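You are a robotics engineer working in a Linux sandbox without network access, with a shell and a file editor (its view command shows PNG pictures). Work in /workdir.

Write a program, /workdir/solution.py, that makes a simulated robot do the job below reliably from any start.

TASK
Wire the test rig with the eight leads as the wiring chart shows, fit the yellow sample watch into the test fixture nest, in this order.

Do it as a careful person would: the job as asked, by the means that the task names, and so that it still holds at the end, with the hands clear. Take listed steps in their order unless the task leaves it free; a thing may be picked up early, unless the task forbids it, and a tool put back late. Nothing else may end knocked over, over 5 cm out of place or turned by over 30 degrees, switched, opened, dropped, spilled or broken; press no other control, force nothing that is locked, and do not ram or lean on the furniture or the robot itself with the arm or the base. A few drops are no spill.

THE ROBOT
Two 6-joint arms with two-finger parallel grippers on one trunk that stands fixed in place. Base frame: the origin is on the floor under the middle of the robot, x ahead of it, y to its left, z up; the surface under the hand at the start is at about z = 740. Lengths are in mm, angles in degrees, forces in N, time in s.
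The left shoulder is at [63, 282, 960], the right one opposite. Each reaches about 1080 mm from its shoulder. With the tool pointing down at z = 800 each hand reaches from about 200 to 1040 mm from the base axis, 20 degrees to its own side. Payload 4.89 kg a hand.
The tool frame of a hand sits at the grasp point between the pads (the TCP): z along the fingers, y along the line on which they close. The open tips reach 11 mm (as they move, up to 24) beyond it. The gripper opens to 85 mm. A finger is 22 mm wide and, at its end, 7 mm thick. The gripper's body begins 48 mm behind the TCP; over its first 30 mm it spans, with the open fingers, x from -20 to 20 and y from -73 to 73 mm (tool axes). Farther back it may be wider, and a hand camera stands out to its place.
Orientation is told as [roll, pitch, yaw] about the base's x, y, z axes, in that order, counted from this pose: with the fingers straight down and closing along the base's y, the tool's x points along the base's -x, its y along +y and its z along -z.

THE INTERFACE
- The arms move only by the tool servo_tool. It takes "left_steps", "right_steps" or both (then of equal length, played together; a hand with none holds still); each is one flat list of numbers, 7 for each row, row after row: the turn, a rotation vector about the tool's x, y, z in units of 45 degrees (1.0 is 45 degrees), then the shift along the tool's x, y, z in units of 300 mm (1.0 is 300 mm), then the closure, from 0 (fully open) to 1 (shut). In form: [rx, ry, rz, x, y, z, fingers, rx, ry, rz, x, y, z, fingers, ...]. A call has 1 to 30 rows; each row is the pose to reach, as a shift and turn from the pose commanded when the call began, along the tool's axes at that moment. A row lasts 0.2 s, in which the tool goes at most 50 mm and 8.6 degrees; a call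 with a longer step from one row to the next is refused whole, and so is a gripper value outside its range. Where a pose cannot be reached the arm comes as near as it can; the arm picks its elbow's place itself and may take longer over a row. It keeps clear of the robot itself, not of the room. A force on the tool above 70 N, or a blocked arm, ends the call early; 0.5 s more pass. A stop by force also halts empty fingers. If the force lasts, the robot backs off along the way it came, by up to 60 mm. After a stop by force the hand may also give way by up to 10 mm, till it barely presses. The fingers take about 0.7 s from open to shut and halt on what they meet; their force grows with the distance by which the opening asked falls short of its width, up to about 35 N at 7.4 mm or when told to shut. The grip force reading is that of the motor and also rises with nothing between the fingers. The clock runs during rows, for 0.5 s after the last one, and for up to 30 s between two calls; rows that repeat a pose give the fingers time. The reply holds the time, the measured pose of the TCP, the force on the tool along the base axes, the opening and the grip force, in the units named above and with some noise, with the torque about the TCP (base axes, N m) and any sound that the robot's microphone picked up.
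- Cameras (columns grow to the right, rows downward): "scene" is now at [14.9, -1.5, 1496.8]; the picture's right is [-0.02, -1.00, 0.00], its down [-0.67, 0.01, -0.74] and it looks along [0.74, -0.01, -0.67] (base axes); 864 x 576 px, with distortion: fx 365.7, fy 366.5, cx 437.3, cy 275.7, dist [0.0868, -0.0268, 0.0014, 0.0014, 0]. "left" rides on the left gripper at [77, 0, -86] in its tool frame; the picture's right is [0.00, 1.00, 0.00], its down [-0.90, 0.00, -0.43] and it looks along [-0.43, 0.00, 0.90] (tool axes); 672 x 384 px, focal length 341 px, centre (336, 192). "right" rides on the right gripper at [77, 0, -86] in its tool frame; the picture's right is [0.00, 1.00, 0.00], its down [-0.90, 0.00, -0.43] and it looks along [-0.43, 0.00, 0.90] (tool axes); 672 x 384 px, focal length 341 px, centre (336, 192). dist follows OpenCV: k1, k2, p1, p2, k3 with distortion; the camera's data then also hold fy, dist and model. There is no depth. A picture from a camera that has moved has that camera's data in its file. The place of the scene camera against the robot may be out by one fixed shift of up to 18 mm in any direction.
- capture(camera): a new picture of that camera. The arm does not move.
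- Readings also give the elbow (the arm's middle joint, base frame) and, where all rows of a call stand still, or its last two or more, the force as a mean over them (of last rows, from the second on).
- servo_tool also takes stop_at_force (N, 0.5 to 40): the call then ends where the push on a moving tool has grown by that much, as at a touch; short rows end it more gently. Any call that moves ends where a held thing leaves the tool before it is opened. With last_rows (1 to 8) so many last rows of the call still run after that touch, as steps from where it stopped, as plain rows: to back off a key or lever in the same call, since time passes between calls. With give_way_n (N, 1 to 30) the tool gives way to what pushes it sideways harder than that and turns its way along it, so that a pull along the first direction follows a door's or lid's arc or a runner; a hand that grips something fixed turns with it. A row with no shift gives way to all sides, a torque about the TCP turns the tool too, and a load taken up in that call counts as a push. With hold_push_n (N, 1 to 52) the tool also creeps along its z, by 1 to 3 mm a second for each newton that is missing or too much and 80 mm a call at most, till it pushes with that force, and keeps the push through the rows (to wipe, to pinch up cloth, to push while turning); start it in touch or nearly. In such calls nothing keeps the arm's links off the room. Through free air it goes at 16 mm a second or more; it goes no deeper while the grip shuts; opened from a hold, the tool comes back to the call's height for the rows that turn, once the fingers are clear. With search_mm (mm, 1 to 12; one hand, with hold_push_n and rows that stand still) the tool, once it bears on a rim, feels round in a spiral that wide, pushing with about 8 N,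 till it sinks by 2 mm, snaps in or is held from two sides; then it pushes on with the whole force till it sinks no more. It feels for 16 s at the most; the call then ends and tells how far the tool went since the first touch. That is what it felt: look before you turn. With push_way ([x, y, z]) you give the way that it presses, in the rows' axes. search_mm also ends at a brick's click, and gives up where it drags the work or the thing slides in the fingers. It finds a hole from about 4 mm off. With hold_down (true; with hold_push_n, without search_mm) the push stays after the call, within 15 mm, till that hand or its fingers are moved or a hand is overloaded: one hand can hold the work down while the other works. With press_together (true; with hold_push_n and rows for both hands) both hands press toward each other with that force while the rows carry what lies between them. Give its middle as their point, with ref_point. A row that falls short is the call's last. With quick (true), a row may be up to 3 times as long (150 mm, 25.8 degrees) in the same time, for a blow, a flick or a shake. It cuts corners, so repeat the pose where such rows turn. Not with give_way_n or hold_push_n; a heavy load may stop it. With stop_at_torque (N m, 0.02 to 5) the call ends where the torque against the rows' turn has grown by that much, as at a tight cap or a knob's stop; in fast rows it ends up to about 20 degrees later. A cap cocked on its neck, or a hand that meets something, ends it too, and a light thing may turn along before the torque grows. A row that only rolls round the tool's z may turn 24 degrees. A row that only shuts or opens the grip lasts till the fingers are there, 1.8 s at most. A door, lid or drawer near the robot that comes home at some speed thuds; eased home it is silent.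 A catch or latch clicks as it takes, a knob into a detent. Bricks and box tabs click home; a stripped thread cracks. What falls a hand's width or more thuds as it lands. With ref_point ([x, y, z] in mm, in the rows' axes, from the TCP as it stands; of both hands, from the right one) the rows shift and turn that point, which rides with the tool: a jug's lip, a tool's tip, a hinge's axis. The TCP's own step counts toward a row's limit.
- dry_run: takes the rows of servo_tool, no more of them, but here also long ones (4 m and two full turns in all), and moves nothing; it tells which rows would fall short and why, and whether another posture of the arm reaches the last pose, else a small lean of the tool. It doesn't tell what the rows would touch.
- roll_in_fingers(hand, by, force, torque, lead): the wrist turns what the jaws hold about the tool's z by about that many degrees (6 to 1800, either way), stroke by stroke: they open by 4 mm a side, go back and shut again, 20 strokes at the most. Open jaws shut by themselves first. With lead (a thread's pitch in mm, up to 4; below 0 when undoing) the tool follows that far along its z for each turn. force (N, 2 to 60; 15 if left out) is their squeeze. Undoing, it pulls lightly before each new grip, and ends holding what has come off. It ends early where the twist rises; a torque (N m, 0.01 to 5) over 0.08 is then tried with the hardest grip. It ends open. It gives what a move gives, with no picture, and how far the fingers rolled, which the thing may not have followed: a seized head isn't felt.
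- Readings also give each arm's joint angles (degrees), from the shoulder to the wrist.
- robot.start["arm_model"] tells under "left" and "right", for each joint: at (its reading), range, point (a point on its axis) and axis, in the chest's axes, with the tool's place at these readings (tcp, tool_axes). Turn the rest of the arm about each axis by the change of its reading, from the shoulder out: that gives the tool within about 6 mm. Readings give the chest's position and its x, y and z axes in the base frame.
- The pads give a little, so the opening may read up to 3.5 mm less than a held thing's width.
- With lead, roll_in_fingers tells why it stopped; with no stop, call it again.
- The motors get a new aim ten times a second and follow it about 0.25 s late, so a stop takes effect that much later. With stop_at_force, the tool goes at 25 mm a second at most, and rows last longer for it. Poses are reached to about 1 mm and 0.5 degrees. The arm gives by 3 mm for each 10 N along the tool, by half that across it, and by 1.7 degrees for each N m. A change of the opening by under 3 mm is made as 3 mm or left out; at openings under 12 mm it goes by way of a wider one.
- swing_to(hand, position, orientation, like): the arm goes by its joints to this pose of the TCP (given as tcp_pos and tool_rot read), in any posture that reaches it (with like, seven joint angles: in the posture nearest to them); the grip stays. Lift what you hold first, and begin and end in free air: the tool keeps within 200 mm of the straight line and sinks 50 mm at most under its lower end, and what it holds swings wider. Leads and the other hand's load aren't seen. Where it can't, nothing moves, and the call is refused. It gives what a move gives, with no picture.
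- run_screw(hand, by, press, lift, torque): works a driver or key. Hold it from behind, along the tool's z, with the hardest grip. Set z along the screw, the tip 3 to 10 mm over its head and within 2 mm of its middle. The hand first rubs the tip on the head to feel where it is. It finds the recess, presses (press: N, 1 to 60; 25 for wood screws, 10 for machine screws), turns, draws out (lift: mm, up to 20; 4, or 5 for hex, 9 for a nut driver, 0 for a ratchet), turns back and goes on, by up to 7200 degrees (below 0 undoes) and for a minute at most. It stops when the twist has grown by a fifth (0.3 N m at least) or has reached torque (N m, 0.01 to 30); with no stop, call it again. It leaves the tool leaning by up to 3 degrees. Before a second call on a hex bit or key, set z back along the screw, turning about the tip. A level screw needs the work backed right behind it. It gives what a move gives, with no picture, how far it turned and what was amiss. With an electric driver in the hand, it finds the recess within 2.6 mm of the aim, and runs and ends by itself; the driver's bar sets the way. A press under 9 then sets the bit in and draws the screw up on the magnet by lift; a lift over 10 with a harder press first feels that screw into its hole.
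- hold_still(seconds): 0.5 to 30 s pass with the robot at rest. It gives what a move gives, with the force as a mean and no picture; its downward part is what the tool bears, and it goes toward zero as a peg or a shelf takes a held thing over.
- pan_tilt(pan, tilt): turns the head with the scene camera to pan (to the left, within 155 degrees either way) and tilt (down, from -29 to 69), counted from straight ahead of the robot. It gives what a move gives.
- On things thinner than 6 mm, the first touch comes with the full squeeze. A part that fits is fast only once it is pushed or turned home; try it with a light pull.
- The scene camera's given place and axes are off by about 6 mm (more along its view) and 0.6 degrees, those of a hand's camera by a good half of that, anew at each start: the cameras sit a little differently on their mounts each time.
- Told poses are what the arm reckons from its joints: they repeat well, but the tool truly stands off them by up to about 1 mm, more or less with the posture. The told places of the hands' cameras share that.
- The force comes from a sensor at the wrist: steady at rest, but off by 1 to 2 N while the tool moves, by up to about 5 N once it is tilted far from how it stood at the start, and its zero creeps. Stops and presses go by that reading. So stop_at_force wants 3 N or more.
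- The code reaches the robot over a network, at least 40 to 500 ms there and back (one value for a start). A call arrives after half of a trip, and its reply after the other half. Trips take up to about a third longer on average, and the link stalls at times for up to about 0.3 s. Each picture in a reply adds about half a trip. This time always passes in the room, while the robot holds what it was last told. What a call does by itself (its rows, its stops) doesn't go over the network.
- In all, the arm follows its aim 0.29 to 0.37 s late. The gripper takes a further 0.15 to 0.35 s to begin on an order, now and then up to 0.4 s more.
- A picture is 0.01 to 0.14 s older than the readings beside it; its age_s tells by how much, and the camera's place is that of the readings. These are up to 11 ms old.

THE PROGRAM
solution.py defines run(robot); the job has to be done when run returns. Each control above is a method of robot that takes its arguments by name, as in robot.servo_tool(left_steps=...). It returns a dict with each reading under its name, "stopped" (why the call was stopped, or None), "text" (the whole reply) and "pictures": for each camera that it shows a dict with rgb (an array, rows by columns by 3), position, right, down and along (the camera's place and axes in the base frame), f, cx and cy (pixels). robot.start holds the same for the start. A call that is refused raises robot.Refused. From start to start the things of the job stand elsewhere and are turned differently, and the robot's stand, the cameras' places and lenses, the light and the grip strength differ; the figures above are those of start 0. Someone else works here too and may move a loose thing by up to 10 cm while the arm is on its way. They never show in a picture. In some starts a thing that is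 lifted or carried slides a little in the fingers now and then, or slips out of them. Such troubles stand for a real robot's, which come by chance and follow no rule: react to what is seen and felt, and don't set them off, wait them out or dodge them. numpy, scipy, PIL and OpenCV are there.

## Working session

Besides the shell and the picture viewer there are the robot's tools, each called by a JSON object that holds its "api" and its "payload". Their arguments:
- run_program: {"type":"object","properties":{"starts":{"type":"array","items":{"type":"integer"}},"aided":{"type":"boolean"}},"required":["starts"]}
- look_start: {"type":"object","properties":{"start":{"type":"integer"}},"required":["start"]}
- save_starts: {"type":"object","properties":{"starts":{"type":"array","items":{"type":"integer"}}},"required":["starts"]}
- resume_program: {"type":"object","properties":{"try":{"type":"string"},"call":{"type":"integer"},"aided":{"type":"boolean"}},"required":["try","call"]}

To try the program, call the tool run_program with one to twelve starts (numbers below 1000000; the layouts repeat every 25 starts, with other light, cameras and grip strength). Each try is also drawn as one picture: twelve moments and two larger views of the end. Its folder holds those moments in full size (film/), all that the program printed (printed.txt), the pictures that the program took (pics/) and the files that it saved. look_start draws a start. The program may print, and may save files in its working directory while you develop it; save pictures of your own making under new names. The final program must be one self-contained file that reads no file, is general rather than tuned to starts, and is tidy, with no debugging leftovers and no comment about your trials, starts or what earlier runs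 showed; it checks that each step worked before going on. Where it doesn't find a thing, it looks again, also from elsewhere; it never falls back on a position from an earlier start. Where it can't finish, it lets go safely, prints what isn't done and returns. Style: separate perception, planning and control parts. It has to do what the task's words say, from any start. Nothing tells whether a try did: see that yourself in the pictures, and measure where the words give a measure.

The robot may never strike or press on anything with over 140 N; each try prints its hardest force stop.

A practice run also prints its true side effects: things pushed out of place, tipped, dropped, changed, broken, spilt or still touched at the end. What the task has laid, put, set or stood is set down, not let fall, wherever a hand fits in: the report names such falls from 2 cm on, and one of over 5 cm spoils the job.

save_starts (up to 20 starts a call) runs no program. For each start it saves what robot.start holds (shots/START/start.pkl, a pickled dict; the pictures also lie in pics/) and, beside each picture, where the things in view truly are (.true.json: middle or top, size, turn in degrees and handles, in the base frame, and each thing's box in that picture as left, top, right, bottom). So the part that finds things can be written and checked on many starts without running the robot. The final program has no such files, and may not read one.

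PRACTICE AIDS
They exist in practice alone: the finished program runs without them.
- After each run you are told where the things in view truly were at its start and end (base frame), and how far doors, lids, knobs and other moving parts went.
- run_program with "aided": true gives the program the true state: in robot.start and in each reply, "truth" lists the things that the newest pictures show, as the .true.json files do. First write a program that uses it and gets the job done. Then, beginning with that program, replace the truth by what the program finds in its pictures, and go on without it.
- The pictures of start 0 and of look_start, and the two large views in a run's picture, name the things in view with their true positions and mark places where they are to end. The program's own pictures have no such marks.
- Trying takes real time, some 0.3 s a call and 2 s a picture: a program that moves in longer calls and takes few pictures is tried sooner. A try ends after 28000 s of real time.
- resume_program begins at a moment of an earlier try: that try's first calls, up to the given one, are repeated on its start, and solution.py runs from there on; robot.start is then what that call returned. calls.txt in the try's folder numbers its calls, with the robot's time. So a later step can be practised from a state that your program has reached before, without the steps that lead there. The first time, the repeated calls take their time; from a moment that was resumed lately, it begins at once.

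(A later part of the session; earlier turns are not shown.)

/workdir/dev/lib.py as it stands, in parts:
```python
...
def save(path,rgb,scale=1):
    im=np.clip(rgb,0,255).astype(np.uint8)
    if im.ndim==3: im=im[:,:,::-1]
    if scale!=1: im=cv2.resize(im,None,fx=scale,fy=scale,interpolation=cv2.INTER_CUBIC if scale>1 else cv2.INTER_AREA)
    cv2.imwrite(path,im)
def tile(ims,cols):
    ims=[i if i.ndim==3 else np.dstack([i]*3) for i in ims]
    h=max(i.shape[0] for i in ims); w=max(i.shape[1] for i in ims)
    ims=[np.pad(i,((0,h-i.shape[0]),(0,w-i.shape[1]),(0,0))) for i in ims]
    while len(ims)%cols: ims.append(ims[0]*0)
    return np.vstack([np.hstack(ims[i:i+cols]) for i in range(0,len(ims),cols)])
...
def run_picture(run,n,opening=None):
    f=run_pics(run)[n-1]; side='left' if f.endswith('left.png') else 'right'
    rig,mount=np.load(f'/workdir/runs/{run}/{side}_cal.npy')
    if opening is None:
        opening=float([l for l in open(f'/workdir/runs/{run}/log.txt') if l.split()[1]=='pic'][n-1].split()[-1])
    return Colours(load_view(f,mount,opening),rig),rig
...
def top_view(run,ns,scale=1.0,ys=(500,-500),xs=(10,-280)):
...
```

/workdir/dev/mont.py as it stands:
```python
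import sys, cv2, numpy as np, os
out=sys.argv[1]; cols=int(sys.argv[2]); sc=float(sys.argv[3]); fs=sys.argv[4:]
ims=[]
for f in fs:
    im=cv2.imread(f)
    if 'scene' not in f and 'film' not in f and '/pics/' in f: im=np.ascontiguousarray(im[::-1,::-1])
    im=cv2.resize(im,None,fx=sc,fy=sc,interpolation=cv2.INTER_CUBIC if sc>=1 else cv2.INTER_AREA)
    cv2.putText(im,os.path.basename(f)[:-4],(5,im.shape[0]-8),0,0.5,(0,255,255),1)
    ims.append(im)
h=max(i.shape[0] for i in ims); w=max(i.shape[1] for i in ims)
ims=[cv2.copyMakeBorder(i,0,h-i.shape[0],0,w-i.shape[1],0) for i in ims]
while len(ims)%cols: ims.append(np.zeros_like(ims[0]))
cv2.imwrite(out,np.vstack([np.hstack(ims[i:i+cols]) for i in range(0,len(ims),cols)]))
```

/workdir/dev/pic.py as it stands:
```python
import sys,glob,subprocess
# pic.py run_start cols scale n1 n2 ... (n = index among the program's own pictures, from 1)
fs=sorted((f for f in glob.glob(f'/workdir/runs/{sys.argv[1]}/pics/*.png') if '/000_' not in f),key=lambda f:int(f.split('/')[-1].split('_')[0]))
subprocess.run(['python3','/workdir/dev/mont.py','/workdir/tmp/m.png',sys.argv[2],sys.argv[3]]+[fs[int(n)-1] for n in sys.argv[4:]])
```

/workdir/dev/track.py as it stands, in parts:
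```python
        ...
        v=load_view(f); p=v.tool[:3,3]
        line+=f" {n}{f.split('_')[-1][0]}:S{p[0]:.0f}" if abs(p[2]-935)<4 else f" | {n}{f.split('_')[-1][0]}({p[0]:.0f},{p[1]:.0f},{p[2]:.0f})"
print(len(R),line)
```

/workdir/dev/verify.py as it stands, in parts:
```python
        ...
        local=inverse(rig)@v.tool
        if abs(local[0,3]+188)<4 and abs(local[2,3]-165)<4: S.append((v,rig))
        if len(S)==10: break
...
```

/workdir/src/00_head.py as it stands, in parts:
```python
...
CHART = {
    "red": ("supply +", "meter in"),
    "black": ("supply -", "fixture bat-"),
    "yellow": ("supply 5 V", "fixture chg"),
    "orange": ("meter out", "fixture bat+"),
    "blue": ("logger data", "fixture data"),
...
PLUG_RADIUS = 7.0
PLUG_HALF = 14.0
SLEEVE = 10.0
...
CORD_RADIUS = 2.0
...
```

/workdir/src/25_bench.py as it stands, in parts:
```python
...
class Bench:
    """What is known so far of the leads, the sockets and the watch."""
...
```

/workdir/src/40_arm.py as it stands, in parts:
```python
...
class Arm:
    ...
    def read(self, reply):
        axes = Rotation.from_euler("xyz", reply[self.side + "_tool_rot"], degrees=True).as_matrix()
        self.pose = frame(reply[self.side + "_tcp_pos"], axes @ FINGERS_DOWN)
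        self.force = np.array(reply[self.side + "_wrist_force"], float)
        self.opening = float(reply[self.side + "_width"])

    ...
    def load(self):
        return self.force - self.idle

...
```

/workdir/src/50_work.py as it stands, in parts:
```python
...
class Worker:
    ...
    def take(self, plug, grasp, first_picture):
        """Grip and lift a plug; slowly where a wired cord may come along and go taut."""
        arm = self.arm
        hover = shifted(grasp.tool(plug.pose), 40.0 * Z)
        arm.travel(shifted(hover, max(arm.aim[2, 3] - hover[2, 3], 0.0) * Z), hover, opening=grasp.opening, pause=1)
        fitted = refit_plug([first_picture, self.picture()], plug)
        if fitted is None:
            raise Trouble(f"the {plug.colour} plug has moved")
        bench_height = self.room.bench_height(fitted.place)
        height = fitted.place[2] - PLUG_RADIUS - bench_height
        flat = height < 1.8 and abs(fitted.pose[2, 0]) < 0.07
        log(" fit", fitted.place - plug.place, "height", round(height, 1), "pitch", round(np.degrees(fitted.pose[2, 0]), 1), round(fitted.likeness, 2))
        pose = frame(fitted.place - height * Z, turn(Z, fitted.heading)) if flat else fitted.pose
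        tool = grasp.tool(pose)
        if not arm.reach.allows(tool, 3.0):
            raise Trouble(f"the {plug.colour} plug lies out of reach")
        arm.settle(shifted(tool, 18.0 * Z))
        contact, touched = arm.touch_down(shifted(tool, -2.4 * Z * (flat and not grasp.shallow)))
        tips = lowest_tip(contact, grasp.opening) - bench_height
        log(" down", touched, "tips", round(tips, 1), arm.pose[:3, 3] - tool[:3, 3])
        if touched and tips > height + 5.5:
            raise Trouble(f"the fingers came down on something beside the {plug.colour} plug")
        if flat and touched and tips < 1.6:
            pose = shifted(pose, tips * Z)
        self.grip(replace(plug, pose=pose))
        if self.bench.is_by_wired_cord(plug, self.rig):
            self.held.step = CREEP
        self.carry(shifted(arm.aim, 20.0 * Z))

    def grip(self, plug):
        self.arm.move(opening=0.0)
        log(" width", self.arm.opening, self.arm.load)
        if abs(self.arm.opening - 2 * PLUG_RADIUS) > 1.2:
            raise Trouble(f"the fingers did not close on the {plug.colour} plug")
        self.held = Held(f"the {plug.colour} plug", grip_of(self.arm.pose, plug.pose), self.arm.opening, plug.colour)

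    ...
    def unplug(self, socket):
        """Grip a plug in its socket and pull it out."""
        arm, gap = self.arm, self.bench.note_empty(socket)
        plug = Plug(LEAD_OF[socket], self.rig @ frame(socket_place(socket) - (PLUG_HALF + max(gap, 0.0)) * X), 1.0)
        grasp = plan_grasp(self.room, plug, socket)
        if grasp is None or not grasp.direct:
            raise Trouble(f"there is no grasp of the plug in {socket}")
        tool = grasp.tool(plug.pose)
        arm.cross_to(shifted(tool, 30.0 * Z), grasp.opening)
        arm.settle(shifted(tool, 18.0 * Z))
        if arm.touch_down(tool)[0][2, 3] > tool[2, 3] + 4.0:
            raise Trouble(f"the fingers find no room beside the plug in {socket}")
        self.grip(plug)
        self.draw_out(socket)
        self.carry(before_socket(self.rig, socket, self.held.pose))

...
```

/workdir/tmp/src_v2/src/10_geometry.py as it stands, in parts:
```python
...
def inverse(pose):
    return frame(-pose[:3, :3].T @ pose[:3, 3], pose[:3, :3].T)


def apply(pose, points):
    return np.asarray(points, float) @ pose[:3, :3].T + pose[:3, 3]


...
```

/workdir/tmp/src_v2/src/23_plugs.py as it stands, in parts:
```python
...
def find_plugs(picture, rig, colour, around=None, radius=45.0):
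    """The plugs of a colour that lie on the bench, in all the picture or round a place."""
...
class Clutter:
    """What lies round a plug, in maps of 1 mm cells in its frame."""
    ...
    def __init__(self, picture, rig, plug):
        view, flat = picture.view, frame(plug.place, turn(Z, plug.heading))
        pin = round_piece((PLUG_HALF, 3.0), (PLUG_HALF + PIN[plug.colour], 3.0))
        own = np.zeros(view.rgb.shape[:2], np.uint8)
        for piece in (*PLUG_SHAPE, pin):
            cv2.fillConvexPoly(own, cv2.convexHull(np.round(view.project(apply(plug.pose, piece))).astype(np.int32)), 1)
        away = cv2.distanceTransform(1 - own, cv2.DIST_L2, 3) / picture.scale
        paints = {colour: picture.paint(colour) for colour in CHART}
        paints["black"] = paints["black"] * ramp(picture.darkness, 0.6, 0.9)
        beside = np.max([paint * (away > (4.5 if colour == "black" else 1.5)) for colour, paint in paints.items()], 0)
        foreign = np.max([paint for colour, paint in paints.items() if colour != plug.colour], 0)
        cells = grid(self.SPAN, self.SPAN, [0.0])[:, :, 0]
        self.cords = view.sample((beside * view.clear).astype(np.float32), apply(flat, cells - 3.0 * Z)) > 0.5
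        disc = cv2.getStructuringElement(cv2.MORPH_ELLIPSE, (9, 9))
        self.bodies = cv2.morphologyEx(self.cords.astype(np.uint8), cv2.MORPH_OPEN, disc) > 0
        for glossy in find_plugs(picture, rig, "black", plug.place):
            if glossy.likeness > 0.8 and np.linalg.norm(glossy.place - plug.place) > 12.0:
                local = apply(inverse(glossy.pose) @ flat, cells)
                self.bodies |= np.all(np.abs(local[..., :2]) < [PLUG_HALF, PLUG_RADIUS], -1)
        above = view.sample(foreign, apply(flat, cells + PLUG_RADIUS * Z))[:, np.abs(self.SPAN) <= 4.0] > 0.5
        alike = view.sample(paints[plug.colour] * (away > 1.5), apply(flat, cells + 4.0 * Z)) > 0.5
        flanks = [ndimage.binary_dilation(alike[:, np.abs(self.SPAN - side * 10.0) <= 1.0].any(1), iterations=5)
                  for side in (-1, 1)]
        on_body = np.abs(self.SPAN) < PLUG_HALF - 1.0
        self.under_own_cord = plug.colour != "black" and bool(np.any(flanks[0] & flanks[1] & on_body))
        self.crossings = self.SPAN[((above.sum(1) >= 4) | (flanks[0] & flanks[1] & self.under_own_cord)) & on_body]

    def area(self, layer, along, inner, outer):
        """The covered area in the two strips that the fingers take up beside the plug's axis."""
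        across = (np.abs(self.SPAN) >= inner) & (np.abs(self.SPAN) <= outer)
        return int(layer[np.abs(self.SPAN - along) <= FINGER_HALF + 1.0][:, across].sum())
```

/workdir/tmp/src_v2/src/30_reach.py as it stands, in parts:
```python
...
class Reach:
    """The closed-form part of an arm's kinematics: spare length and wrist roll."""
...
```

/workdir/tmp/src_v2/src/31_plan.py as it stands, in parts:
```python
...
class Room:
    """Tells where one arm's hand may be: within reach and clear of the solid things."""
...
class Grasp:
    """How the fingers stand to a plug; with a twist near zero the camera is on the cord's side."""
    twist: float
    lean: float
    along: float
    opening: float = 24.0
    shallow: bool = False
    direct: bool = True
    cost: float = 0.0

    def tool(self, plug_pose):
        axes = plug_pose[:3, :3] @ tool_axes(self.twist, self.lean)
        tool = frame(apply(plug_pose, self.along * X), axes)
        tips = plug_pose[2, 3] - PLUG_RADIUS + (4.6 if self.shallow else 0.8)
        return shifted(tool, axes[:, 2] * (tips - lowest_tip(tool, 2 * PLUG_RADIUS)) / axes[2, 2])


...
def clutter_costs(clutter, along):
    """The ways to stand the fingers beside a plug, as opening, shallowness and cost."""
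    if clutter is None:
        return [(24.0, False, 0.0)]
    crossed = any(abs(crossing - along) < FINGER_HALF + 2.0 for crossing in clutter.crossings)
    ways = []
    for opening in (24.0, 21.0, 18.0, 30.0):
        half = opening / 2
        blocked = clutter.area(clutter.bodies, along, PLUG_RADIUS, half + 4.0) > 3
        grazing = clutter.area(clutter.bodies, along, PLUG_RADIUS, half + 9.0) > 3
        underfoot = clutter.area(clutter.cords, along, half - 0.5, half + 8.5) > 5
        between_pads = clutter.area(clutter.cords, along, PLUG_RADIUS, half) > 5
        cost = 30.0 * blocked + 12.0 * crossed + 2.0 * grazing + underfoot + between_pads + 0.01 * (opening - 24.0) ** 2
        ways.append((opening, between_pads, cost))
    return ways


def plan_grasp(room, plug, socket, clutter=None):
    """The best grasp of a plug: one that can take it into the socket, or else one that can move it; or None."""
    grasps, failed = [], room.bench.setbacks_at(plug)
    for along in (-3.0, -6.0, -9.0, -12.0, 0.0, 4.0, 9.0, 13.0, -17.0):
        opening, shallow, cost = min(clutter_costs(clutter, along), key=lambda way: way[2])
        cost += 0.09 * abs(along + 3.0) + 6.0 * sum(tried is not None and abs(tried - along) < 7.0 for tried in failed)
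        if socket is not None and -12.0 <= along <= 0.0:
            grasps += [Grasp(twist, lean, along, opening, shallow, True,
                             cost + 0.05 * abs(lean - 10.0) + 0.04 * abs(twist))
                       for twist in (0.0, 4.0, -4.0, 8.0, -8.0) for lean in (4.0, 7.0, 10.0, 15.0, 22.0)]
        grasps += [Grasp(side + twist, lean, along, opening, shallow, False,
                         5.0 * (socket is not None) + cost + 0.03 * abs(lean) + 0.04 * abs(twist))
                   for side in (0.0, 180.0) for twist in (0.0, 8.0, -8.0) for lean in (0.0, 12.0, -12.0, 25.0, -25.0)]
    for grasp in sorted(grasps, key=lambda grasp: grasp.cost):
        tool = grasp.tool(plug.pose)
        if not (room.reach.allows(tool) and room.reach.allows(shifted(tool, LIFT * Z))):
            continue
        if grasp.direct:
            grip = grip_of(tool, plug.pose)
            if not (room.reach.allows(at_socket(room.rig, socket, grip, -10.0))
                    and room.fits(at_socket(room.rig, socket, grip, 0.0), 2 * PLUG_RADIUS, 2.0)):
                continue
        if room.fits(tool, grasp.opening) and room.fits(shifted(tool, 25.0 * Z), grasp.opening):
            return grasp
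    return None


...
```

```bash
cd /workdir && sed -i 's/abs(local\[0,3\]+188)<4 and abs(local\[2,3\]-165)<4/abs(local[0,3]+188)<10 and abs(local[2,3]-165)<10/' dev/verify.py && sed -i 's/abs(p\[2\]-935)<4/abs(p[2]-935)<9/' dev/track.py && cat src/40_arm.py src/32_floor.py src/33_order.py
```

```text
# ---------------------------------------------------------------------------
# Control: one arm
# ---------------------------------------------------------------------------

class Trouble(Exception):
    """A step did not work; the job looks again and decides anew."""


class Arm:
    """One arm with its hand and camera. It keeps track of the pose last commanded."""

    ROWS = 30
    SAFE_HEIGHT = 875.0

    def __init__(self, robot, side):
        self.robot, self.side = robot, side
        self.outward = 1.0 if side == "left" else -1.0
        self.reach = Reach(robot.start["arm_model"][side], np.array(robot.start["chest position"]))
        self.mount = np.eye(4)
        self.heard = ""
        self.read(robot.start)
        self.aim, self.idle = self.pose, self.force
        self.asked = min(self.opening, FULL_OPENING)

    def read(self, reply):
        axes = Rotation.from_euler("xyz", reply[self.side + "_tool_rot"], degrees=True).as_matrix()
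        self.pose = frame(reply[self.side + "_tcp_pos"], axes @ FINGERS_DOWN)
        self.force = np.array(reply[self.side + "_wrist_force"], float)
        self.opening = float(reply[self.side + "_width"])

    @property
    def load(self):
        return self.force - self.idle

    def holds(self):
        return self.opening > self.asked + 1.5

    def look(self):
        picture = self.robot.capture(camera=self.side)["pictures"][self.side]
        log("  pic", self.side[0], self.pose[:3, 3], round(self.opening, 1))
        return View(picture, self.mount, self.pose, self.opening)

    def rows(self, poses):
        numbers = []
        for pose in poses:
            shift = (inverse(self.aim) @ pose)[:3, 3]
            numbers += [*turn_between(self.aim, pose) / 45, *shift / 300, 1 - self.asked / FULL_OPENING]
        return [float(number) for number in numbers]

    def steps(self, way, step):
        poses, last = [], self.aim
        for pose in way:
            count = max(np.linalg.norm((pose - last)[:3, 3]) / step, np.linalg.norm(turn_between(last, pose)) / 8.3, 1)
            count = int(np.ceil(count - 1e-6))
            poses += [between(last, pose, (index + 1) / count) for index in range(count)]
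            last = pose
        return poses

    def move(self, *way, opening=None, step=STRIDE, pause=0, guard=None, loaded=False):
        """Go through some poses; tell whether the hand was stopped on the way.

        With a guard the hand stops at that force. A loaded hand is expected to lag behind its aim.
        """
        if opening is not None:
            self.asked = float(np.clip(opening, 0.0, FULL_OPENING))
        poses = self.steps(way or [self.aim], step)
        poses += poses[-1:] * pause
        least = min(1.0, self.reach.solve(self.aim)[0])
        if any(self.reach.solve(pose)[0] < least for pose in poses):
            raise Trouble(f"the {self.side} arm cannot reach that far")
        options = {"stop_at_force": guard} if guard else {}
        self.heard = ""
        while poses:
            count = min(len(poses), self.ROWS)
            while max(np.linalg.norm(turn_between(self.aim, pose)) for pose in poses[:count]) > 172:
                count -= 1
            part, poses = poses[:count], poses[count:]
            try:
                reply = self.robot.servo_tool(**{self.side + "_steps": self.rows(part)}, **options)
            except self.robot.Refused as refusal:
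                raise Trouble(f"a move of the {self.side} arm was refused: {refusal}") from refusal
            self.read(reply)
            self.heard += "".join(line for line in reply["text"].splitlines() if line.startswith("heard"))
            if self.heard: log("  ", self.heard)
            if reply["stopped"]:
                log("  STOP", reply["stopped"][:90], self.pose[:3, 3], self.load)
                self.aim = self.pose
                return True
            self.aim = part[-1]
        if not loaded:
            if np.linalg.norm((self.pose - self.aim)[:3, 3]) > 2: log("  astray", (self.pose - self.aim)[:3, 3], self.load)
            self.aim, self.idle = self.pose, self.force
        return False

    def settle(self, goal, **options):
        """Go to a pose nearby and take out what the arm falls short of it."""
        for _ in range(3):
            if self.move(goal, pause=1, **options):
                raise Trouble(f"the {self.side} hand met something")
            if np.linalg.norm((self.pose - goal)[:3, 3]) < 0.55:
                break

    def travel(self, *goals, **options):
        """Go through some poses in free air."""
        way = []
        for goal in goals:
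            way += self.reach.swing(way[-1] if way else self.aim, goal)
        if self.move(*way, **options):
            raise Trouble(f"the {self.side} hand was stopped on its way")

    def raised(self, pose):
        """A pose above the given one that is clear of everything on the bench."""
        pose = shifted(pose, max(self.SAFE_HEIGHT - pose[2, 3], 0.0) * Z)
        while self.reach.solve(pose)[0] < 4.0:
            pose = shifted(pose, -5.0 * X)
        return pose

    def cross_to(self, goal, opening):
        """Go to a pose by a way above everything on the bench."""
        self.travel(self.raised(self.aim), self.raised(goal), goal, opening=opening, pause=1)

    def touch_down(self, goal, guard=6.0):
        """Sink slowly to a pose; tell whether something bore the hand up, and rest just above it if so."""
        stopped = self.move(goal, step=CREEP, guard=guard, loaded=True)
        touched = stopped or self.load[2] > 1.8
        contact = self.pose
        if touched:
            self.move(shifted(contact, 1.2 * Z))
        return contact, touched


# ---------------------------------------------------------------------------
# Planning: how to lift a lead and where to lay it
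# ---------------------------------------------------------------------------

def partner_of(socket):
    return next(other for other in CHART[LEAD_OF[socket]] if other != socket)


def span_from(socket):
    """How far to the left of a socket the other one of its lead is."""
    return SOCKETS[partner_of(socket)] - SOCKETS[socket]


def outside_bow(colour, points):
    """How far some points in the rig's frame lie outside the bow that a lead makes once it is wired."""
    first, second = (SOCKETS[socket] for socket in CHART[colour])
    half = abs(first - second) / 2
    reach = 2 * PLUG_HALF + SLEEVE + np.sqrt(2 * (CORD_LENGTH / np.pi) ** 2 - half ** 2)
    radius = min(half, 70.0)
    aside = np.abs(points[..., 1] - (first + second) / 2) - half
    return np.hypot(np.maximum(aside + radius, 0.0), np.maximum(-points[..., 0] - reach + radius, 0.0)) - radius


class Floor:
    """Maps in the rig's frame of what speaks against laying one lead's plugs and cord on each part of the bench."""

    def __init__(self, rig, bench, colour, for_long=False):
        self.rig, self.colour = rig, colour
        cells = bench_cells(np.eye(4), PLUG_RADIUS)
        waiting = [other for other in CHART if other != colour and bench.open_sockets(other)]
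        loose, wired = bench.distance_to(waiting), bench.distance_to(bench.wired_leads())
        self.plugs = 6.0 * ramp(loose, 42.0, 0.0) ** 2 + 4.0 * ramp(wired, 38.0, 0.0) ** 2
        self.plugs += 2.0 * ramp(cells[..., 0], -220.0, -255.0) + ramp(cells[..., 0], -130.0, -80.0)
        self.cords = ramp(loose, 14.0, 0.0) * (6.0 if for_long else 1.0)
        for plug in bench.loose:
            if plug.colour != colour:
                apart = np.linalg.norm(cells - apply(inverse(rig), plug.place), axis=-1)
                self.plugs += 6.0 * ramp(apart, 55.0, 15.0)
                self.cords += ramp(apart, 35.0, 10.0) * (20.0 if for_long else 3.0)
        for plug, _ in bench.setbacks:
            if plug.colour == colour:
                self.plugs += 6.0 * ramp(np.linalg.norm(cells - apply(inverse(rig), plug.place), axis=-1), 60.0, 15.0)
        if for_long and waiting:
            bows = np.min([outside_bow(other, cells) for other in waiting], 0)
            self.plugs += 8.0 * ramp(bows, 55.0, 0.0)
            self.cords += 2.0 * ramp(bows, 20.0, -20.0)
        barred = (cells[..., 0] < -262.0) | (cells[..., 0] > -50.0) | (np.abs(cells[..., 1]) > BENCH_HALF - 110.0)
        if bench.watch is not None:
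            apart = np.linalg.norm((cells - apply(inverse(rig), bench.watch[:3, 3]))[..., :2], axis=-1)
            self.plugs += 30.0 * ramp(apart, 115.0, 70.0)
            barred |= apart < 70.0
        self.plugs[barred] = self.cords[barred] = 1000.0

    def plug_costs(self, places, ways):
        """The costs of landing plugs that point along some ways; they tend to land short, and may stray aside."""
        spots = places[:, None] + np.arange(-45.0, 31.0, 15.0)[:, None] * ways[:, None]
        return on_map(self.plugs, spots).mean(1) + 1000.0 * (places[:, 0] < BENCH_FRONT + 42.0)

    def cord_costs(self, starts, ends):
        shares = np.linspace(0.1, 0.9, 30)[:, None]
        return on_map(self.cords, starts[:, None] + shares * (ends - starts)[:, None]).mean(1)

    def ranked(self, places, ways, costs):
        """Poses of a plug in the base frame with their costs, the cheapest first."""
        order = np.argsort(costs)[:np.sum(costs < 30.0)]
        for index in (*order[:400], *order[400::7]):
            pose = frame([*places[index], PLUG_RADIUS - SOCKET_HEIGHT], turn(Z, heading_of(ways[index])))
            yield self.rig @ pose, float(costs[index])

    def tails(self, socket):
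        """Poses for the loose plug while the other is in a socket: cord drawn out, on the side of its own socket."""
        side = np.sign(span_from(socket))
        root = np.array([-PLUG_HALF - HANG_OFFSET, SOCKETS[socket]])
        lengths, angles = grid(np.arange(180.0, 301.0, 5.0), np.radians(np.arange(40.0, 84.0, 2.0))).reshape(-1, 2).T
        ways = np.column_stack([-np.cos(angles), side * np.sin(angles)])
        places = root + lengths[:, None] * ways
        costs = self.plug_costs(places, ways) + self.cord_costs(places, root) + ((300.0 - lengths) / 120.0) ** 2
        return self.ranked(places, ways, costs)

    def berths(self):
        """Poses for one plug of a lead that lies straight and out of the way, the other being behind it."""
        x, y, angles = grid(np.arange(-240.0, -70.0, 10.0), np.arange(-600.0, 601.0, 12.0),
                            np.radians([*range(50, 131, 4), *range(-130, -49, 4)])).reshape(-1, 3).T
        places, ways = np.column_stack([x, y]), np.column_stack([np.cos(angles), np.sin(angles)])
        others = places - LAID_LENGTH * ways
        ends = self.plug_costs(places, ways), self.plug_costs(others, -ways)
        home = np.mean([SOCKETS[socket] for socket in CHART[self.colour]])
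        costs = np.minimum(*ends) + 0.4 * np.maximum(*ends) + self.cord_costs(places, others)
        return self.ranked(places, ways, costs + 0.001 * np.abs((y + others[:, 1]) / 2 - home))


def plan_hoist(rig, tool, grip, other, draw):
    """The tool's way that lifts a lead, and two more for when it is caught; no plug is drawn off the bench."""
    plug = tool @ grip
    ahead, apart = unit(plug[:3, 0] * [1, 1, 0]), other - plug[:3, 3]
    room = apply(inverse(rig), [plug[:3, 3], other])[:, 0].min() - BENCH_FRONT - 8.0
    draw = np.clip(room / max(-ahead[0], 0.01), 0.0, draw)
    log(" draw", round(draw), "room", round(room))
    aside = draw * ahead if np.linalg.norm(apart) < 150.0 else 0.15 * apart
    out = shifted(tool, aside + 130.0 * Z)
    top = shifted(tool, apart + 0.5 * HANG_OFFSET * ahead + (LEAD_HANG + 75.0) * Z)
    return [[shifted(tool, 0.4 * aside + 25.0 * Z), out, top],
            *([shifted(out, by), shifted(top, by)] for by in ([-70.0, 90.0, 0.0], [-70.0, -90.0, 0.0]))]


def paying_out(tail, goal, grip):
    """The tool's poses that land the plug of a hanging lead at a tail's place, and pay the cord out to a goal."""
    root = apply(goal @ grip, -HANG_OFFSET * X)
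    way = unit((root - tail[:3, 3]) * [1, 1, 0])
    tip = tail[:3, 3] - 26.0 * way - PLUG_RADIUS * Z
    runs, heights = PAYING_OUT
    length = (root - tip) @ way
    poses = [shifted(goal, tip + runs[0] * way + (LEAD_HANG + 60.0) * Z - root)]
    for run in (*(run for run in runs if run < length), length):
        poses.append(shifted(goal, tip + run * way + np.interp(run, runs, heights) * Z - root))
    return poses


def plan_tail(room, colour, socket, grip):
    """The tool's way that lays a hanging lead out and ends before a socket, the loose plug's pose and the cost."""
    goal = before_socket(room.rig, socket, grip)
    for tail, cost in Floor(room.rig, room.bench, colour).tails(socket):
        way = paying_out(tail, goal, grip)
        if all(room.reach.allows(pose) for pose in way):
            return way + [goal], tail, cost
    return None


def plan_berth(room, colour, grip):
    """The tool's way that lays a hanging lead straight and out of the way, or None."""
    for head, _ in Floor(room.rig, room.bench, colour, for_long=True).berths():
        goal = head @ inverse(grip)
        way = paying_out(head @ frame(-LAID_LENGTH * X), goal, grip)
        if all(room.reach.allows(pose) for pose in way) and room.allows(goal, 30.0, 8.0):
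            return way + [goal]
    return None


# ---------------------------------------------------------------------------
# Planning: which lead comes next
# ---------------------------------------------------------------------------

@dataclass
class Errand:
    """An arm taking a plug to a socket or, without one, moving the plug's lead out of the way."""
    side: str
    plug: Plug
    socket: str
    cost: float


def obstacles(bench, rig, waiting):
    """For each waiting lead the others that lie on it, and those that its bow would bury or that bar its sockets."""
    places = {colour: apply(inverse(rig), [plug.place for plug in bench.plugs(colour)]) for colour in waiting}
    distances = {colour: bench.distance_to([colour]) for colour in waiting}
    layers = {colour: (bench.berthed.get(colour, (0, 0))[1], places[colour][:, 0].max()) for colour in waiting}
    above, before = ({colour: set() for colour in waiting} for _ in range(2))
    for colour, other in itertools.permutations(waiting, 2):
        nearest = min(on_map(distances[one], places[two]).min() for one, two in ((colour, other), (other, colour)))
        crossing = bench.touches(colour, [other]) if other in bench.berthed else nearest < 25.0
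        if crossing and layers[other] > layers[colour]:
            above[colour].add(other)
        margins = outside_bow(colour, places[other])
        fronts = np.array([socket_place(socket) - 8.0 * X for socket in CHART[colour]])
        if margins.min() < 12.0 or margins.max() < 35.0 or on_map(distances[other], fronts).min() < 16.0:
            before[colour].add(other)
    return above, before


def can_all_be_wired(needs, moved):
    left = set(needs)
    while ready := {colour for colour in left if not (needs[colour] - moved) & left}:
        left -= ready
    return not left


def next_leads(bench, rig, waiting):
    """The leads that can be wired now without burying another, and else the one to move out of the way first."""
    above, before = obstacles(bench, rig, waiting)
    settled = {colour for colour, (count, _) in bench.berthed.items() if count >= 2}
    needs = {colour: (above[colour] | before[colour]) - settled for colour in waiting}
    log("needs", {c[:3]: (sorted(o[:3] for o in above[c]), sorted(o[:3] for o in before[c])) for c in waiting})
    ready = [colour for colour in waiting if not needs[colour]]
    if ready:
        return [colour for colour in ready if not above[colour]] or ready, None
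    movable = sorted(set(waiting) - settled, key=lambda colour: (colour in bench.berthed, len(above[colour]), colour))
    choices = (moved for count in range(1, len(movable) + 1) for moved in itertools.combinations(movable, count))
    colour = next(moved for moved in choices if can_all_be_wired(needs, set(moved)))[0]
    while above[colour] - settled:
        colour = min(above[colour] - settled)
    return [], colour


def lies_behind(plug, other):
    """Whether a plug lies where another one's cord leaves that, and so likely under that cord."""
    x, y, _ = apply(inverse(other.pose), plug.place)
    return -100.0 < x < -8.0 and abs(y) < 20.0


def errands(bench, rooms, colour, wiring):
    """All ways to take a loose plug of a lead, into a socket or just to move it."""
    sockets = bench.open_sockets(colour) if wiring else [None]
    for plug, socket, (side, room) in itertools.product(bench.plugs(colour), sockets, rooms.items()):
        grasp = plan_grasp(room, plug, socket)
        if grasp is None:
            continue
        others = bench.distance_to(set(CHART) - {colour})
        cost = grasp.cost + 4.0 * len(bench.setbacks_at(plug)) + 2.0 * (plug.likeness < 0.8)
        cost += 4.0 * ramp(on_map(others, apply(inverse(room.rig), plug.place)), 24.0, 6.0)
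        cost += 8.0 * any(lies_behind(plug, other) for other in bench.plugs(colour))
        if socket is None:
            cost += 0.004 * abs(plug.place[1] - room.reach.shoulder[1])
        elif not room.reach.allows(frame(apply(room.rig, socket_place(socket)), tool_axes(0.0, 22.0))):
            cost += 8.0
        elif len(sockets) == 2 and grasp.direct:
            plan = plan_tail(room, colour, socket, grip_of(grasp.tool(plug.pose), plug.pose))
            cost += plan[2] if plan else 20.0
            cost += 2.0 + 2.0 * bench.handedness(plug, room.rig) * np.sign(span_from(socket))
        yield Errand(side, plug, socket, cost)


def next_errand(bench, rooms, active, colours):
    """What to do next with the leads of some colours, or None. A lead that has been begun is finished first."""
    def best(leads, wiring):
        ways = [way for colour in leads for way in errands(bench, rooms, colour, wiring)]
        return min(ways, key=lambda way: way.cost + 0.5 * (way.side != active), default=None)

    begun = [colour for colour in colours if len(bench.open_sockets(colour)) == 1]
    waiting = [colour for colour in colours if len(bench.open_sockets(colour)) == 2 and bench.plugs(colour)]
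    if begun or not waiting:
        return best(begun, True)
    ready, in_the_way = next_leads(bench, rooms[active].rig, waiting)
    return best(ready, True) or best([in_the_way] if in_the_way else [], False) or best(waiting, True)
```

```bash
cd /workdir && python3 dev/pic.py 044_start6010 3 0.7 21 31 39 47 55 63; grep -h -c "came down on something beside the" runs/0[23]*/log.txt | awk '{s+=$1} END {print s, NR}'; sed -n 40,62p runs/035_start4010/log.txt | cut -c1-200
```

```text
9 54
 197   pic l [712.  -64.5 935. ] 85.1
 197 watch 0.97 [777.1 345.7 767.9]
 209 survey left red(764,224,172) red(758,180,172) bla(699,-13,-180) bla(690,-54,179) yel(686,349,-162) yel(700,307,-162) ora(701,65,141) ora(726,99,139) blu(761,-342,169) blu(769,-299,169) whi(780,-1
 209 needs {'red': ([], []), 'bla': (['blu'], ['red']), 'yel': ([], ['bla', 'red']), 'ora': ([], ['red']), 'blu': ([], ['pur', 'whi']), 'whi': ([], ['pur']), 'gre': ([], ['blu', 'pur']), 'pur': ([], [
 209 PLUG red [757.8 180.3 746.6] 172 -> meter in left 11.4
 223   pic l [713.3 180.9 823. ] 45.2
 223  seen [757.3 180.1 746.6] 172 0.97 moved [-0.4 -0.2 -0. ]
 223  grasp Grasp(twist=8.0, lean=10.0, along=-3.0, opening=24.0, shallow=False, direct=True, cost=0.32) False []
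 225   pic l [764.4 178.9 806.2] 24.3
 225  fit [-0.3  0.1 -1.1] height -1.1 pitch 3.0 0.92
 229  down True tips 0.1 [-0.2  0.2  0.1]
 230  width 14.1 [0. 0. 0.]
 233  draw 40 room 133
 265  tail to [660.1 306.3 746.5] 140 7.11
 328   pic l [850.5 171.3 789.2] 14.1
 329  held [-2.5 -0.  20.6] slide -0.0 pitch 0.0 0.35
 337  poke (0.0, 0.0) depth 3.6 load [-11.    1.    1.3] off [-0.2 -0.1]
 340    heard: snap
 340  push 0.0 gap 1.2 load [-15.4   1.5   3.3] off [-0.4 -0.2]
 342  push 0.0 gap -0.0 load [-28.8   2.9   4.5] off [-0.2  0.1]
 353   pic l [711.6 -65.2 935.6] 85.1
 355   pic l [712.7  66.  934.8] 85.1
 358   pic l [711.6 195.2 935.2] 85.1
```

View /workdir/tmp/m.png

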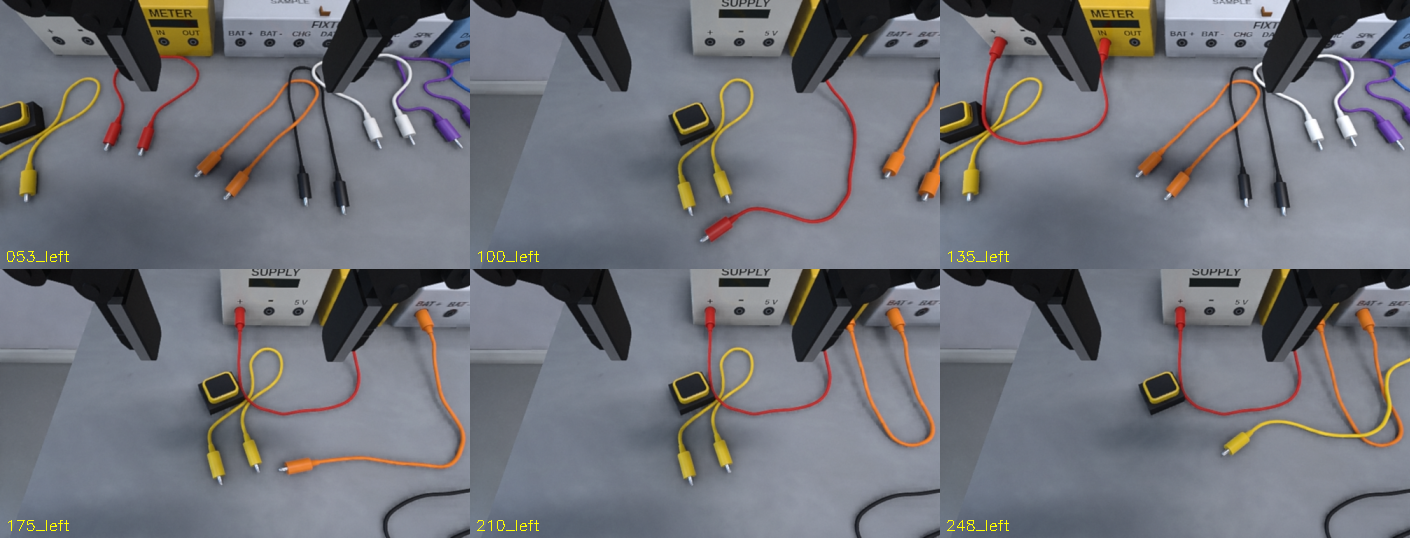

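```bash
cd /workdir && python3 - <<'E'
exec(open('/workdir/dev/lib.py').read())
run='044_start6010'
a=top_view(run,[20],3.0,(200,-150),(10,-240))
b=top_view(run,[40],3.0,(200,-150),(10,-240))
c=top_view(run,[44,45,46,47,48],1.8,(550,-600),(10,-300))
save('tmp/m.png',tile([tile([a,b],2),c],1),0.8)
E
grep -h "came down on something beside the\|did not close on the .* plug\|no good grasp" runs/0[23]*/log.txt | awk '{$1="";print}' | sort | uniq -c; ls -d runs/*/log.txt | wc -l
```

```text
      6  TROUBLE the fingers came down on something beside the black plug
      1  TROUBLE the fingers came down on something beside the purple plug
      2  TROUBLE the fingers came down on something beside the white plug
106Traceback (most recent call last):
  File "<stdin>", line 3, in <module>
  File "<string>", line 55, in top_view
  File "<string>", line 45, in run_picture
FileNotFoundError: [Errno 2] No such file or directory: '/workdir/runs/044_start6010/log.txt'
```

View /workdir/tmp/m.png

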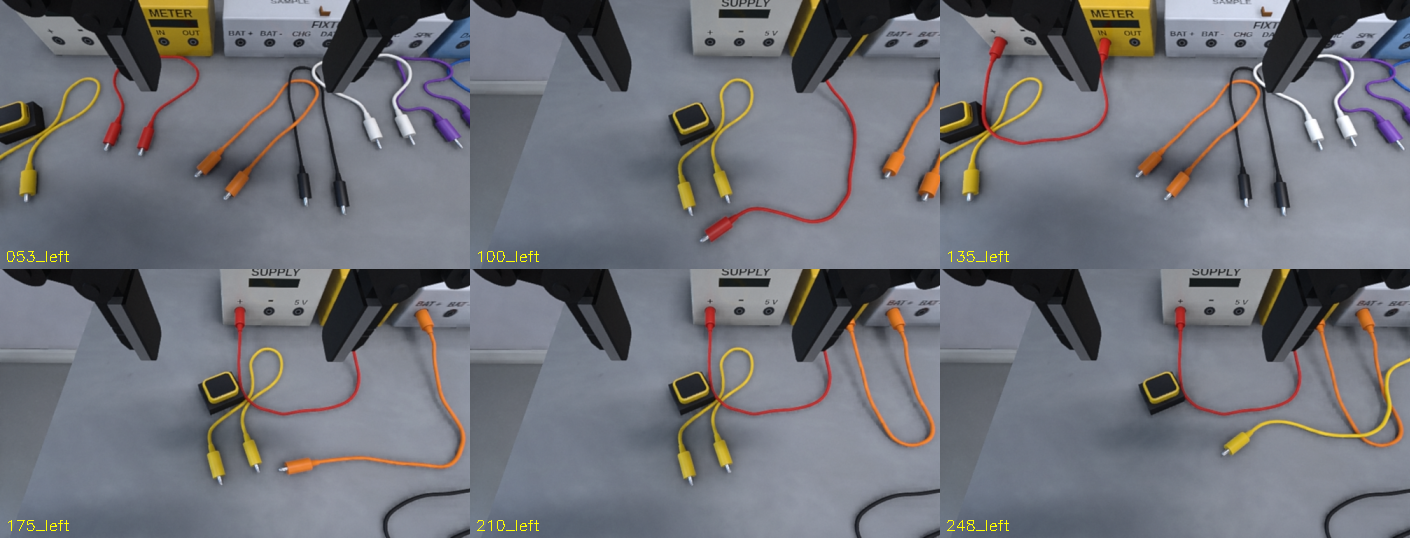

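```bash
cd /workdir && sed -i 's/^    if opening is None:$/    if opening is None and not os.path.exists(f"\/workdir\/runs\/{run}\/log.txt"): opening=85\n    if opening is None:/' dev/lib.py && python3 - <<'E'
exec(open('/workdir/dev/lib.py').read())
run='044_start6010'
a=top_view(run,[20],3.0,(200,-150),(10,-240))
b=top_view(run,[40],3.0,(200,-150),(10,-240))
c=top_view(run,[44,45,46,47,48],1.8,(550,-600),(10,-300))
save('tmp/m.png',tile([tile([a,b],2),c],1),0.8)
E
ls runs/044_start6010/film; awk 'NR>=135 && NR<=172' runs/044_start6010/calls.txt | tr '\n' ';'
```

```text
00_0s.png
01_43s.png
02_71s.png
03_153s.png
04_235s.png
05_377s.png
06_472s.png
07_673s.png
08_938s.png
09_1237s.png
10_1376s.png
11_1593s.png
135 317.9 s servo_tool;136 319.6 s servo_tool;137 321.3 s servo_tool;138 322.6 s servo_tool;139 323.7 s servo_tool;140 325.1 s servo_tool;141 329.2 s servo_tool;142 332.5 s servo_tool;143 332.6 s capture;144 334.8 s servo_tool;145 334.9 s capture;146 337.2 s servo_tool;147 337.3 s capture;148 339.5 s servo_tool;149 339.7 s capture;150 342.0 s servo_tool;151 342.1 s capture;152 352.8 s servo_tool;153 352.9 s capture;154 354.6 s servo_tool;155 354.8 s capture;156 356.0 s servo_tool;157 357.1 s servo_tool;158 358.3 s servo_tool;159 361.0 s servo_tool;160 361.9 s servo_tool;161 363.2 s servo_tool;162 364.7 s servo_tool;163 377.0 s servo_tool;164 378.8 s servo_tool;165 380.1 s servo_tool;166 380.2 s capture;167 381.9 s servo_tool;168 383.8 s servo_tool;169 385.3 s servo_tool;170 386.6 s servo_tool;171 387.8 s servo_tool;172 389.1 s servo_tool;
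```

View /workdir/tmp/m.png

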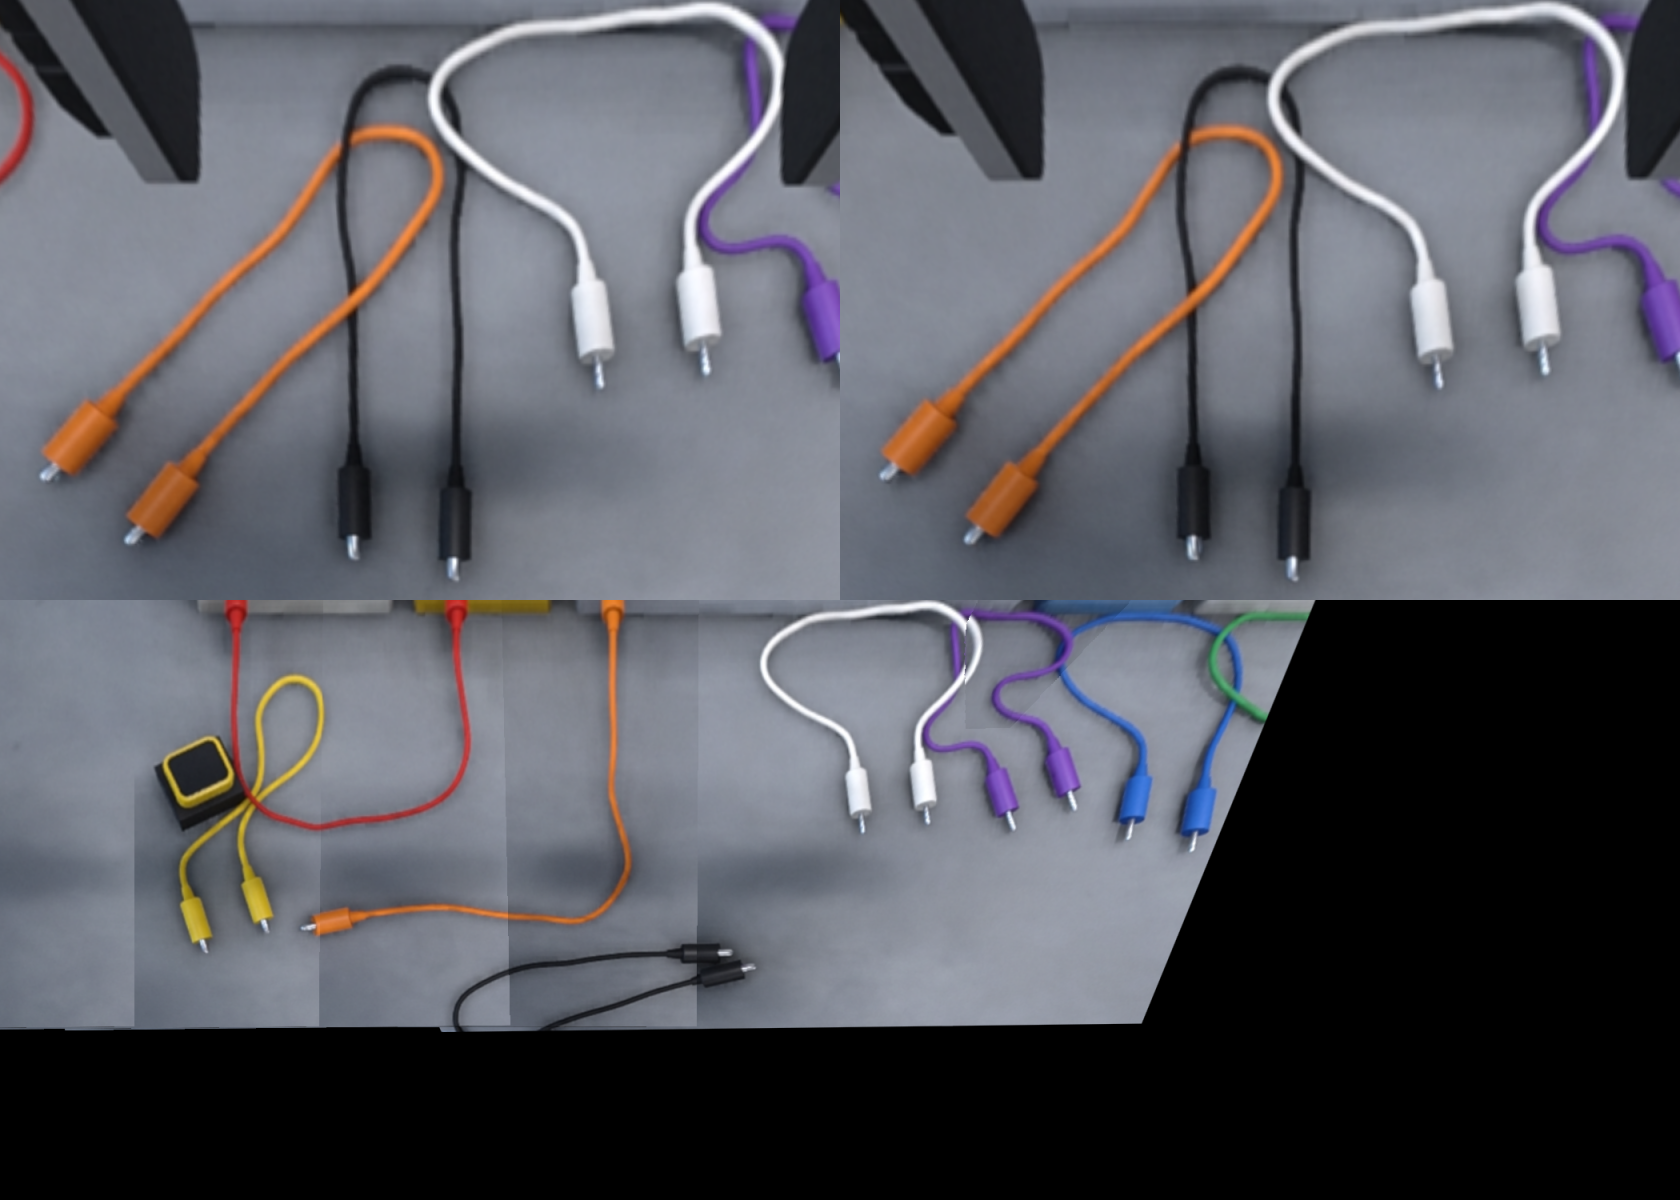

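```bash
cd /workdir && cp -r src tmp/src_v3 && grep -n "def tip_reach" -A4 src/*.py && python3 - <<'E'
import re
def sub(path,old,new):
    s=open(path).read(); assert s.count(old)==1,(path,old); open(path,'w').write(s.replace(old,new))
sub('src/23_plugs.py','''        for glossy in find_plugs(picture, rig, "black", plug.place):
            if glossy.likeness > 0.8 and np.linalg.norm(glossy.place - plug.place) > 12.0:
                local = apply(inverse(glossy.pose) @ flat, cells)
                self.bodies |= np.all(np.abs(local[..., :2]) < [PLUG_HALF, PLUG_RADIUS], -1)
''','''        for other in (other for colour in CHART for other in find_plugs(picture, rig, colour, plug.place)):
            if other.likeness > 0.8 and np.linalg.norm(other.place - plug.place) > 12.0:
                local = np.abs(apply(inverse(other.pose) @ flat, cells)[..., :2])
                self.bodies |= np.all(local < [PLUG_HALF, PLUG_RADIUS], -1)
                self.bodies |= np.all(local < [PLUG_HALF + SLEEVE, CORD_RADIUS], -1)
''')
sub('src/31_plan.py','''    cost: float = 0.0

    def tool(self, plug_pose):''','''    cost: float = 0.0

    @property
    def width(self):
        return 2 * (CORD_RADIUS if self.along == BY_CORD else PLUG_RADIUS)

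    def tool(self, plug_pose):''')
sub('src/31_plan.py','''@dataclass
class Grasp:''','''BY_CORD = -36.0  # a plug with no room beside it is moved by its cord, this far along it


@dataclass
class Grasp:''')
sub('src/31_plan.py','''        blocked = clutter.area(clutter.bodies, along, PLUG_RADIUS, half + 4.0) > 3
''','''        blocked = clutter.area(clutter.bodies, along, PLUG_RADIUS * (along != BY_CORD), half + 4.0) > 3
''')
sub('src/31_plan.py','''13.0, -17.0):''','''13.0, -17.0, BY_CORD):''')
sub('src/31_plan.py','''        if socket is not None and -12.0 <= along <= 0.0:''','''        if along == BY_CORD:
            cost += 2.0 - 3.0 * len(failed)
        if socket is not None and -12.0 <= along <= 0.0:''')
sub('src/50_work.py','''        self.grip(replace(plug, pose=pose))''','''        self.grip(replace(plug, pose=pose), grasp)''')
sub('src/50_work.py','''    def grip(self, plug):''','''    def grip(self, plug, grasp):''')
sub('src/50_work.py','''        if abs(self.arm.opening - 2 * PLUG_RADIUS) > 1.2:''','''        if abs(self.arm.opening - grasp.width) > 1.2:''')
sub('src/50_work.py','''        self.grip(plug)
''','''        self.grip(plug, grasp)
''')
E
cat > tmp/t.py <<'E'
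exec(open('/workdir/dev/lib.py').read())
run='044_start6010'
st=pickle.load(open(glob.glob('/workdir/shots/*/start.pkl')[0],'rb'))
reach=Reach(st['arm_model']['left'],np.array(st['chest position']))
ims=[]
for n in (144,164):
    p,rig=run_picture(run,n,45); room=Room(reach,rig,Bench())
    for plug in find_plugs(p,rig,'black',np.array([660,-10,747.])):
        t=time.time(); c=Clutter(p,rig,plug)
        print(n,plug.place,round(plug.heading),round(plug.likeness,2),plan_grasp(room,plug,'fixture bat-',c),round(time.time()-t,1))
        print('   ',{a:round(min(w[2] for w in clutter_costs(c,a)),1) for a in (13,9,4,0,-3,-6,-9,-12,-17,-36)})
        ims.append(np.dstack([c.bodies*255,c.cords*160,c.cords*0+40]))
save('tmp/m.png',tile(ims,4),4)
E
python3 tmp/t.py; cat src/05_debug.py; ls tmp/*.py
```

```text
src/10_geometry.py:67:def tip_reach(opening):
src/10_geometry.py-68-    """How far the fingertips reach beyond the TCP."""
src/10_geometry.py-69-    return float(np.interp(opening, [0, 22, 30, 50, 70, 85], [24.2, 24.2, 23.6, 21.0, 16.5, 11.0]))
src/10_geometry.py-70-
src/10_geometry.py-71-
144 [650.1 -17.3 747.6] -77 0.92 Grasp(twist=0.0, lean=0.0, along=-36.0, opening=18.0, shallow=False, direct=False, cost=13.33) 0.2
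    {13: 33.0, 9: 33.0, 4: 33.0, 0: 33.0, -3: 33.1, -6: 33.1, -9: 33.1, -12: 33.1, -17: 33.1, -36: 3.4}
144 [663.9  -1.  747.5] -89 0.82 Grasp(twist=0.0, lean=10.0, along=-12.0, opening=24.0, shallow=False, direct=True, cost=3.81) 0.2
    {13: 34.0, 9: 34.0, 4: 33.1, 0: 33.1, -3: 33.1, -6: 33.1, -9: 33.0, -12: 3.0, -17: 2.4, -36: 0.0}
164 [650.4 -17.6 747.6] -77 0.87 Grasp(twist=0.0, lean=10.0, along=-3.0, opening=21.0, shallow=False, direct=True, cost=1.09) 0.2
    {13: 1.0, 9: 1.0, 4: 1.0, 0: 1.1, -3: 1.1, -6: 3.1, -9: 3.1, -12: 3.1, -17: 3.1, -36: 1.0}
164 [664.6  -1.4 747.5] -90 0.76 Grasp(twist=0.0, lean=10.0, along=-12.0, opening=24.0, shallow=False, direct=True, cost=3.81) 0.2
    {13: 34.0, 9: 33.1, 4: 33.1, 0: 33.1, -3: 33.1, -6: 33.0, -9: 33.0, -12: 3.0, -17: 0.4, -36: 0.0}
import time as _time
_T0 = _time.time()
np.set_printoptions(suppress=True, precision=1, linewidth=200)
_LOG = []
def log(*words):
    _LOG.append(f"{_time.time() - _T0:4.0f} " + " ".join(str(w) for w in words))
    if "STARTS" not in globals():
        open("log.txt", "a").write(_LOG[-1] + "\n")
OBSERVE = False
_COVERS = []
def log_cover(bench):
    col = dict(red=(0,0,220),black=(0,0,0),yellow=(0,220,230),orange=(0,130,255),blue=(220,80,0),white=(255,255,255),green=(0,160,0),purple=(170,0,140))
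    im = np.full(bench.cover["red"].shape + (3,), 150, np.uint8)
    for c in col: im[bench.cover[c]] = col[c]
    im = np.ascontiguousarray(im[::-1, ::-1]); im[0] = 60
    cv2.putText(im, str(sum(" pic " in l for l in _LOG)), (3, 132), 0, .5, (0, 0, 0), 1)
    _COVERS.append(im)
    cv2.imwrite("covers.png", np.vstack(_COVERS))
tmp/body.py
tmp/body2.py
tmp/final_v1.py
tmp/final_v2.py
tmp/final_v3.py
tmp/t.py
tmp/t2.py
tmp/x.py
```

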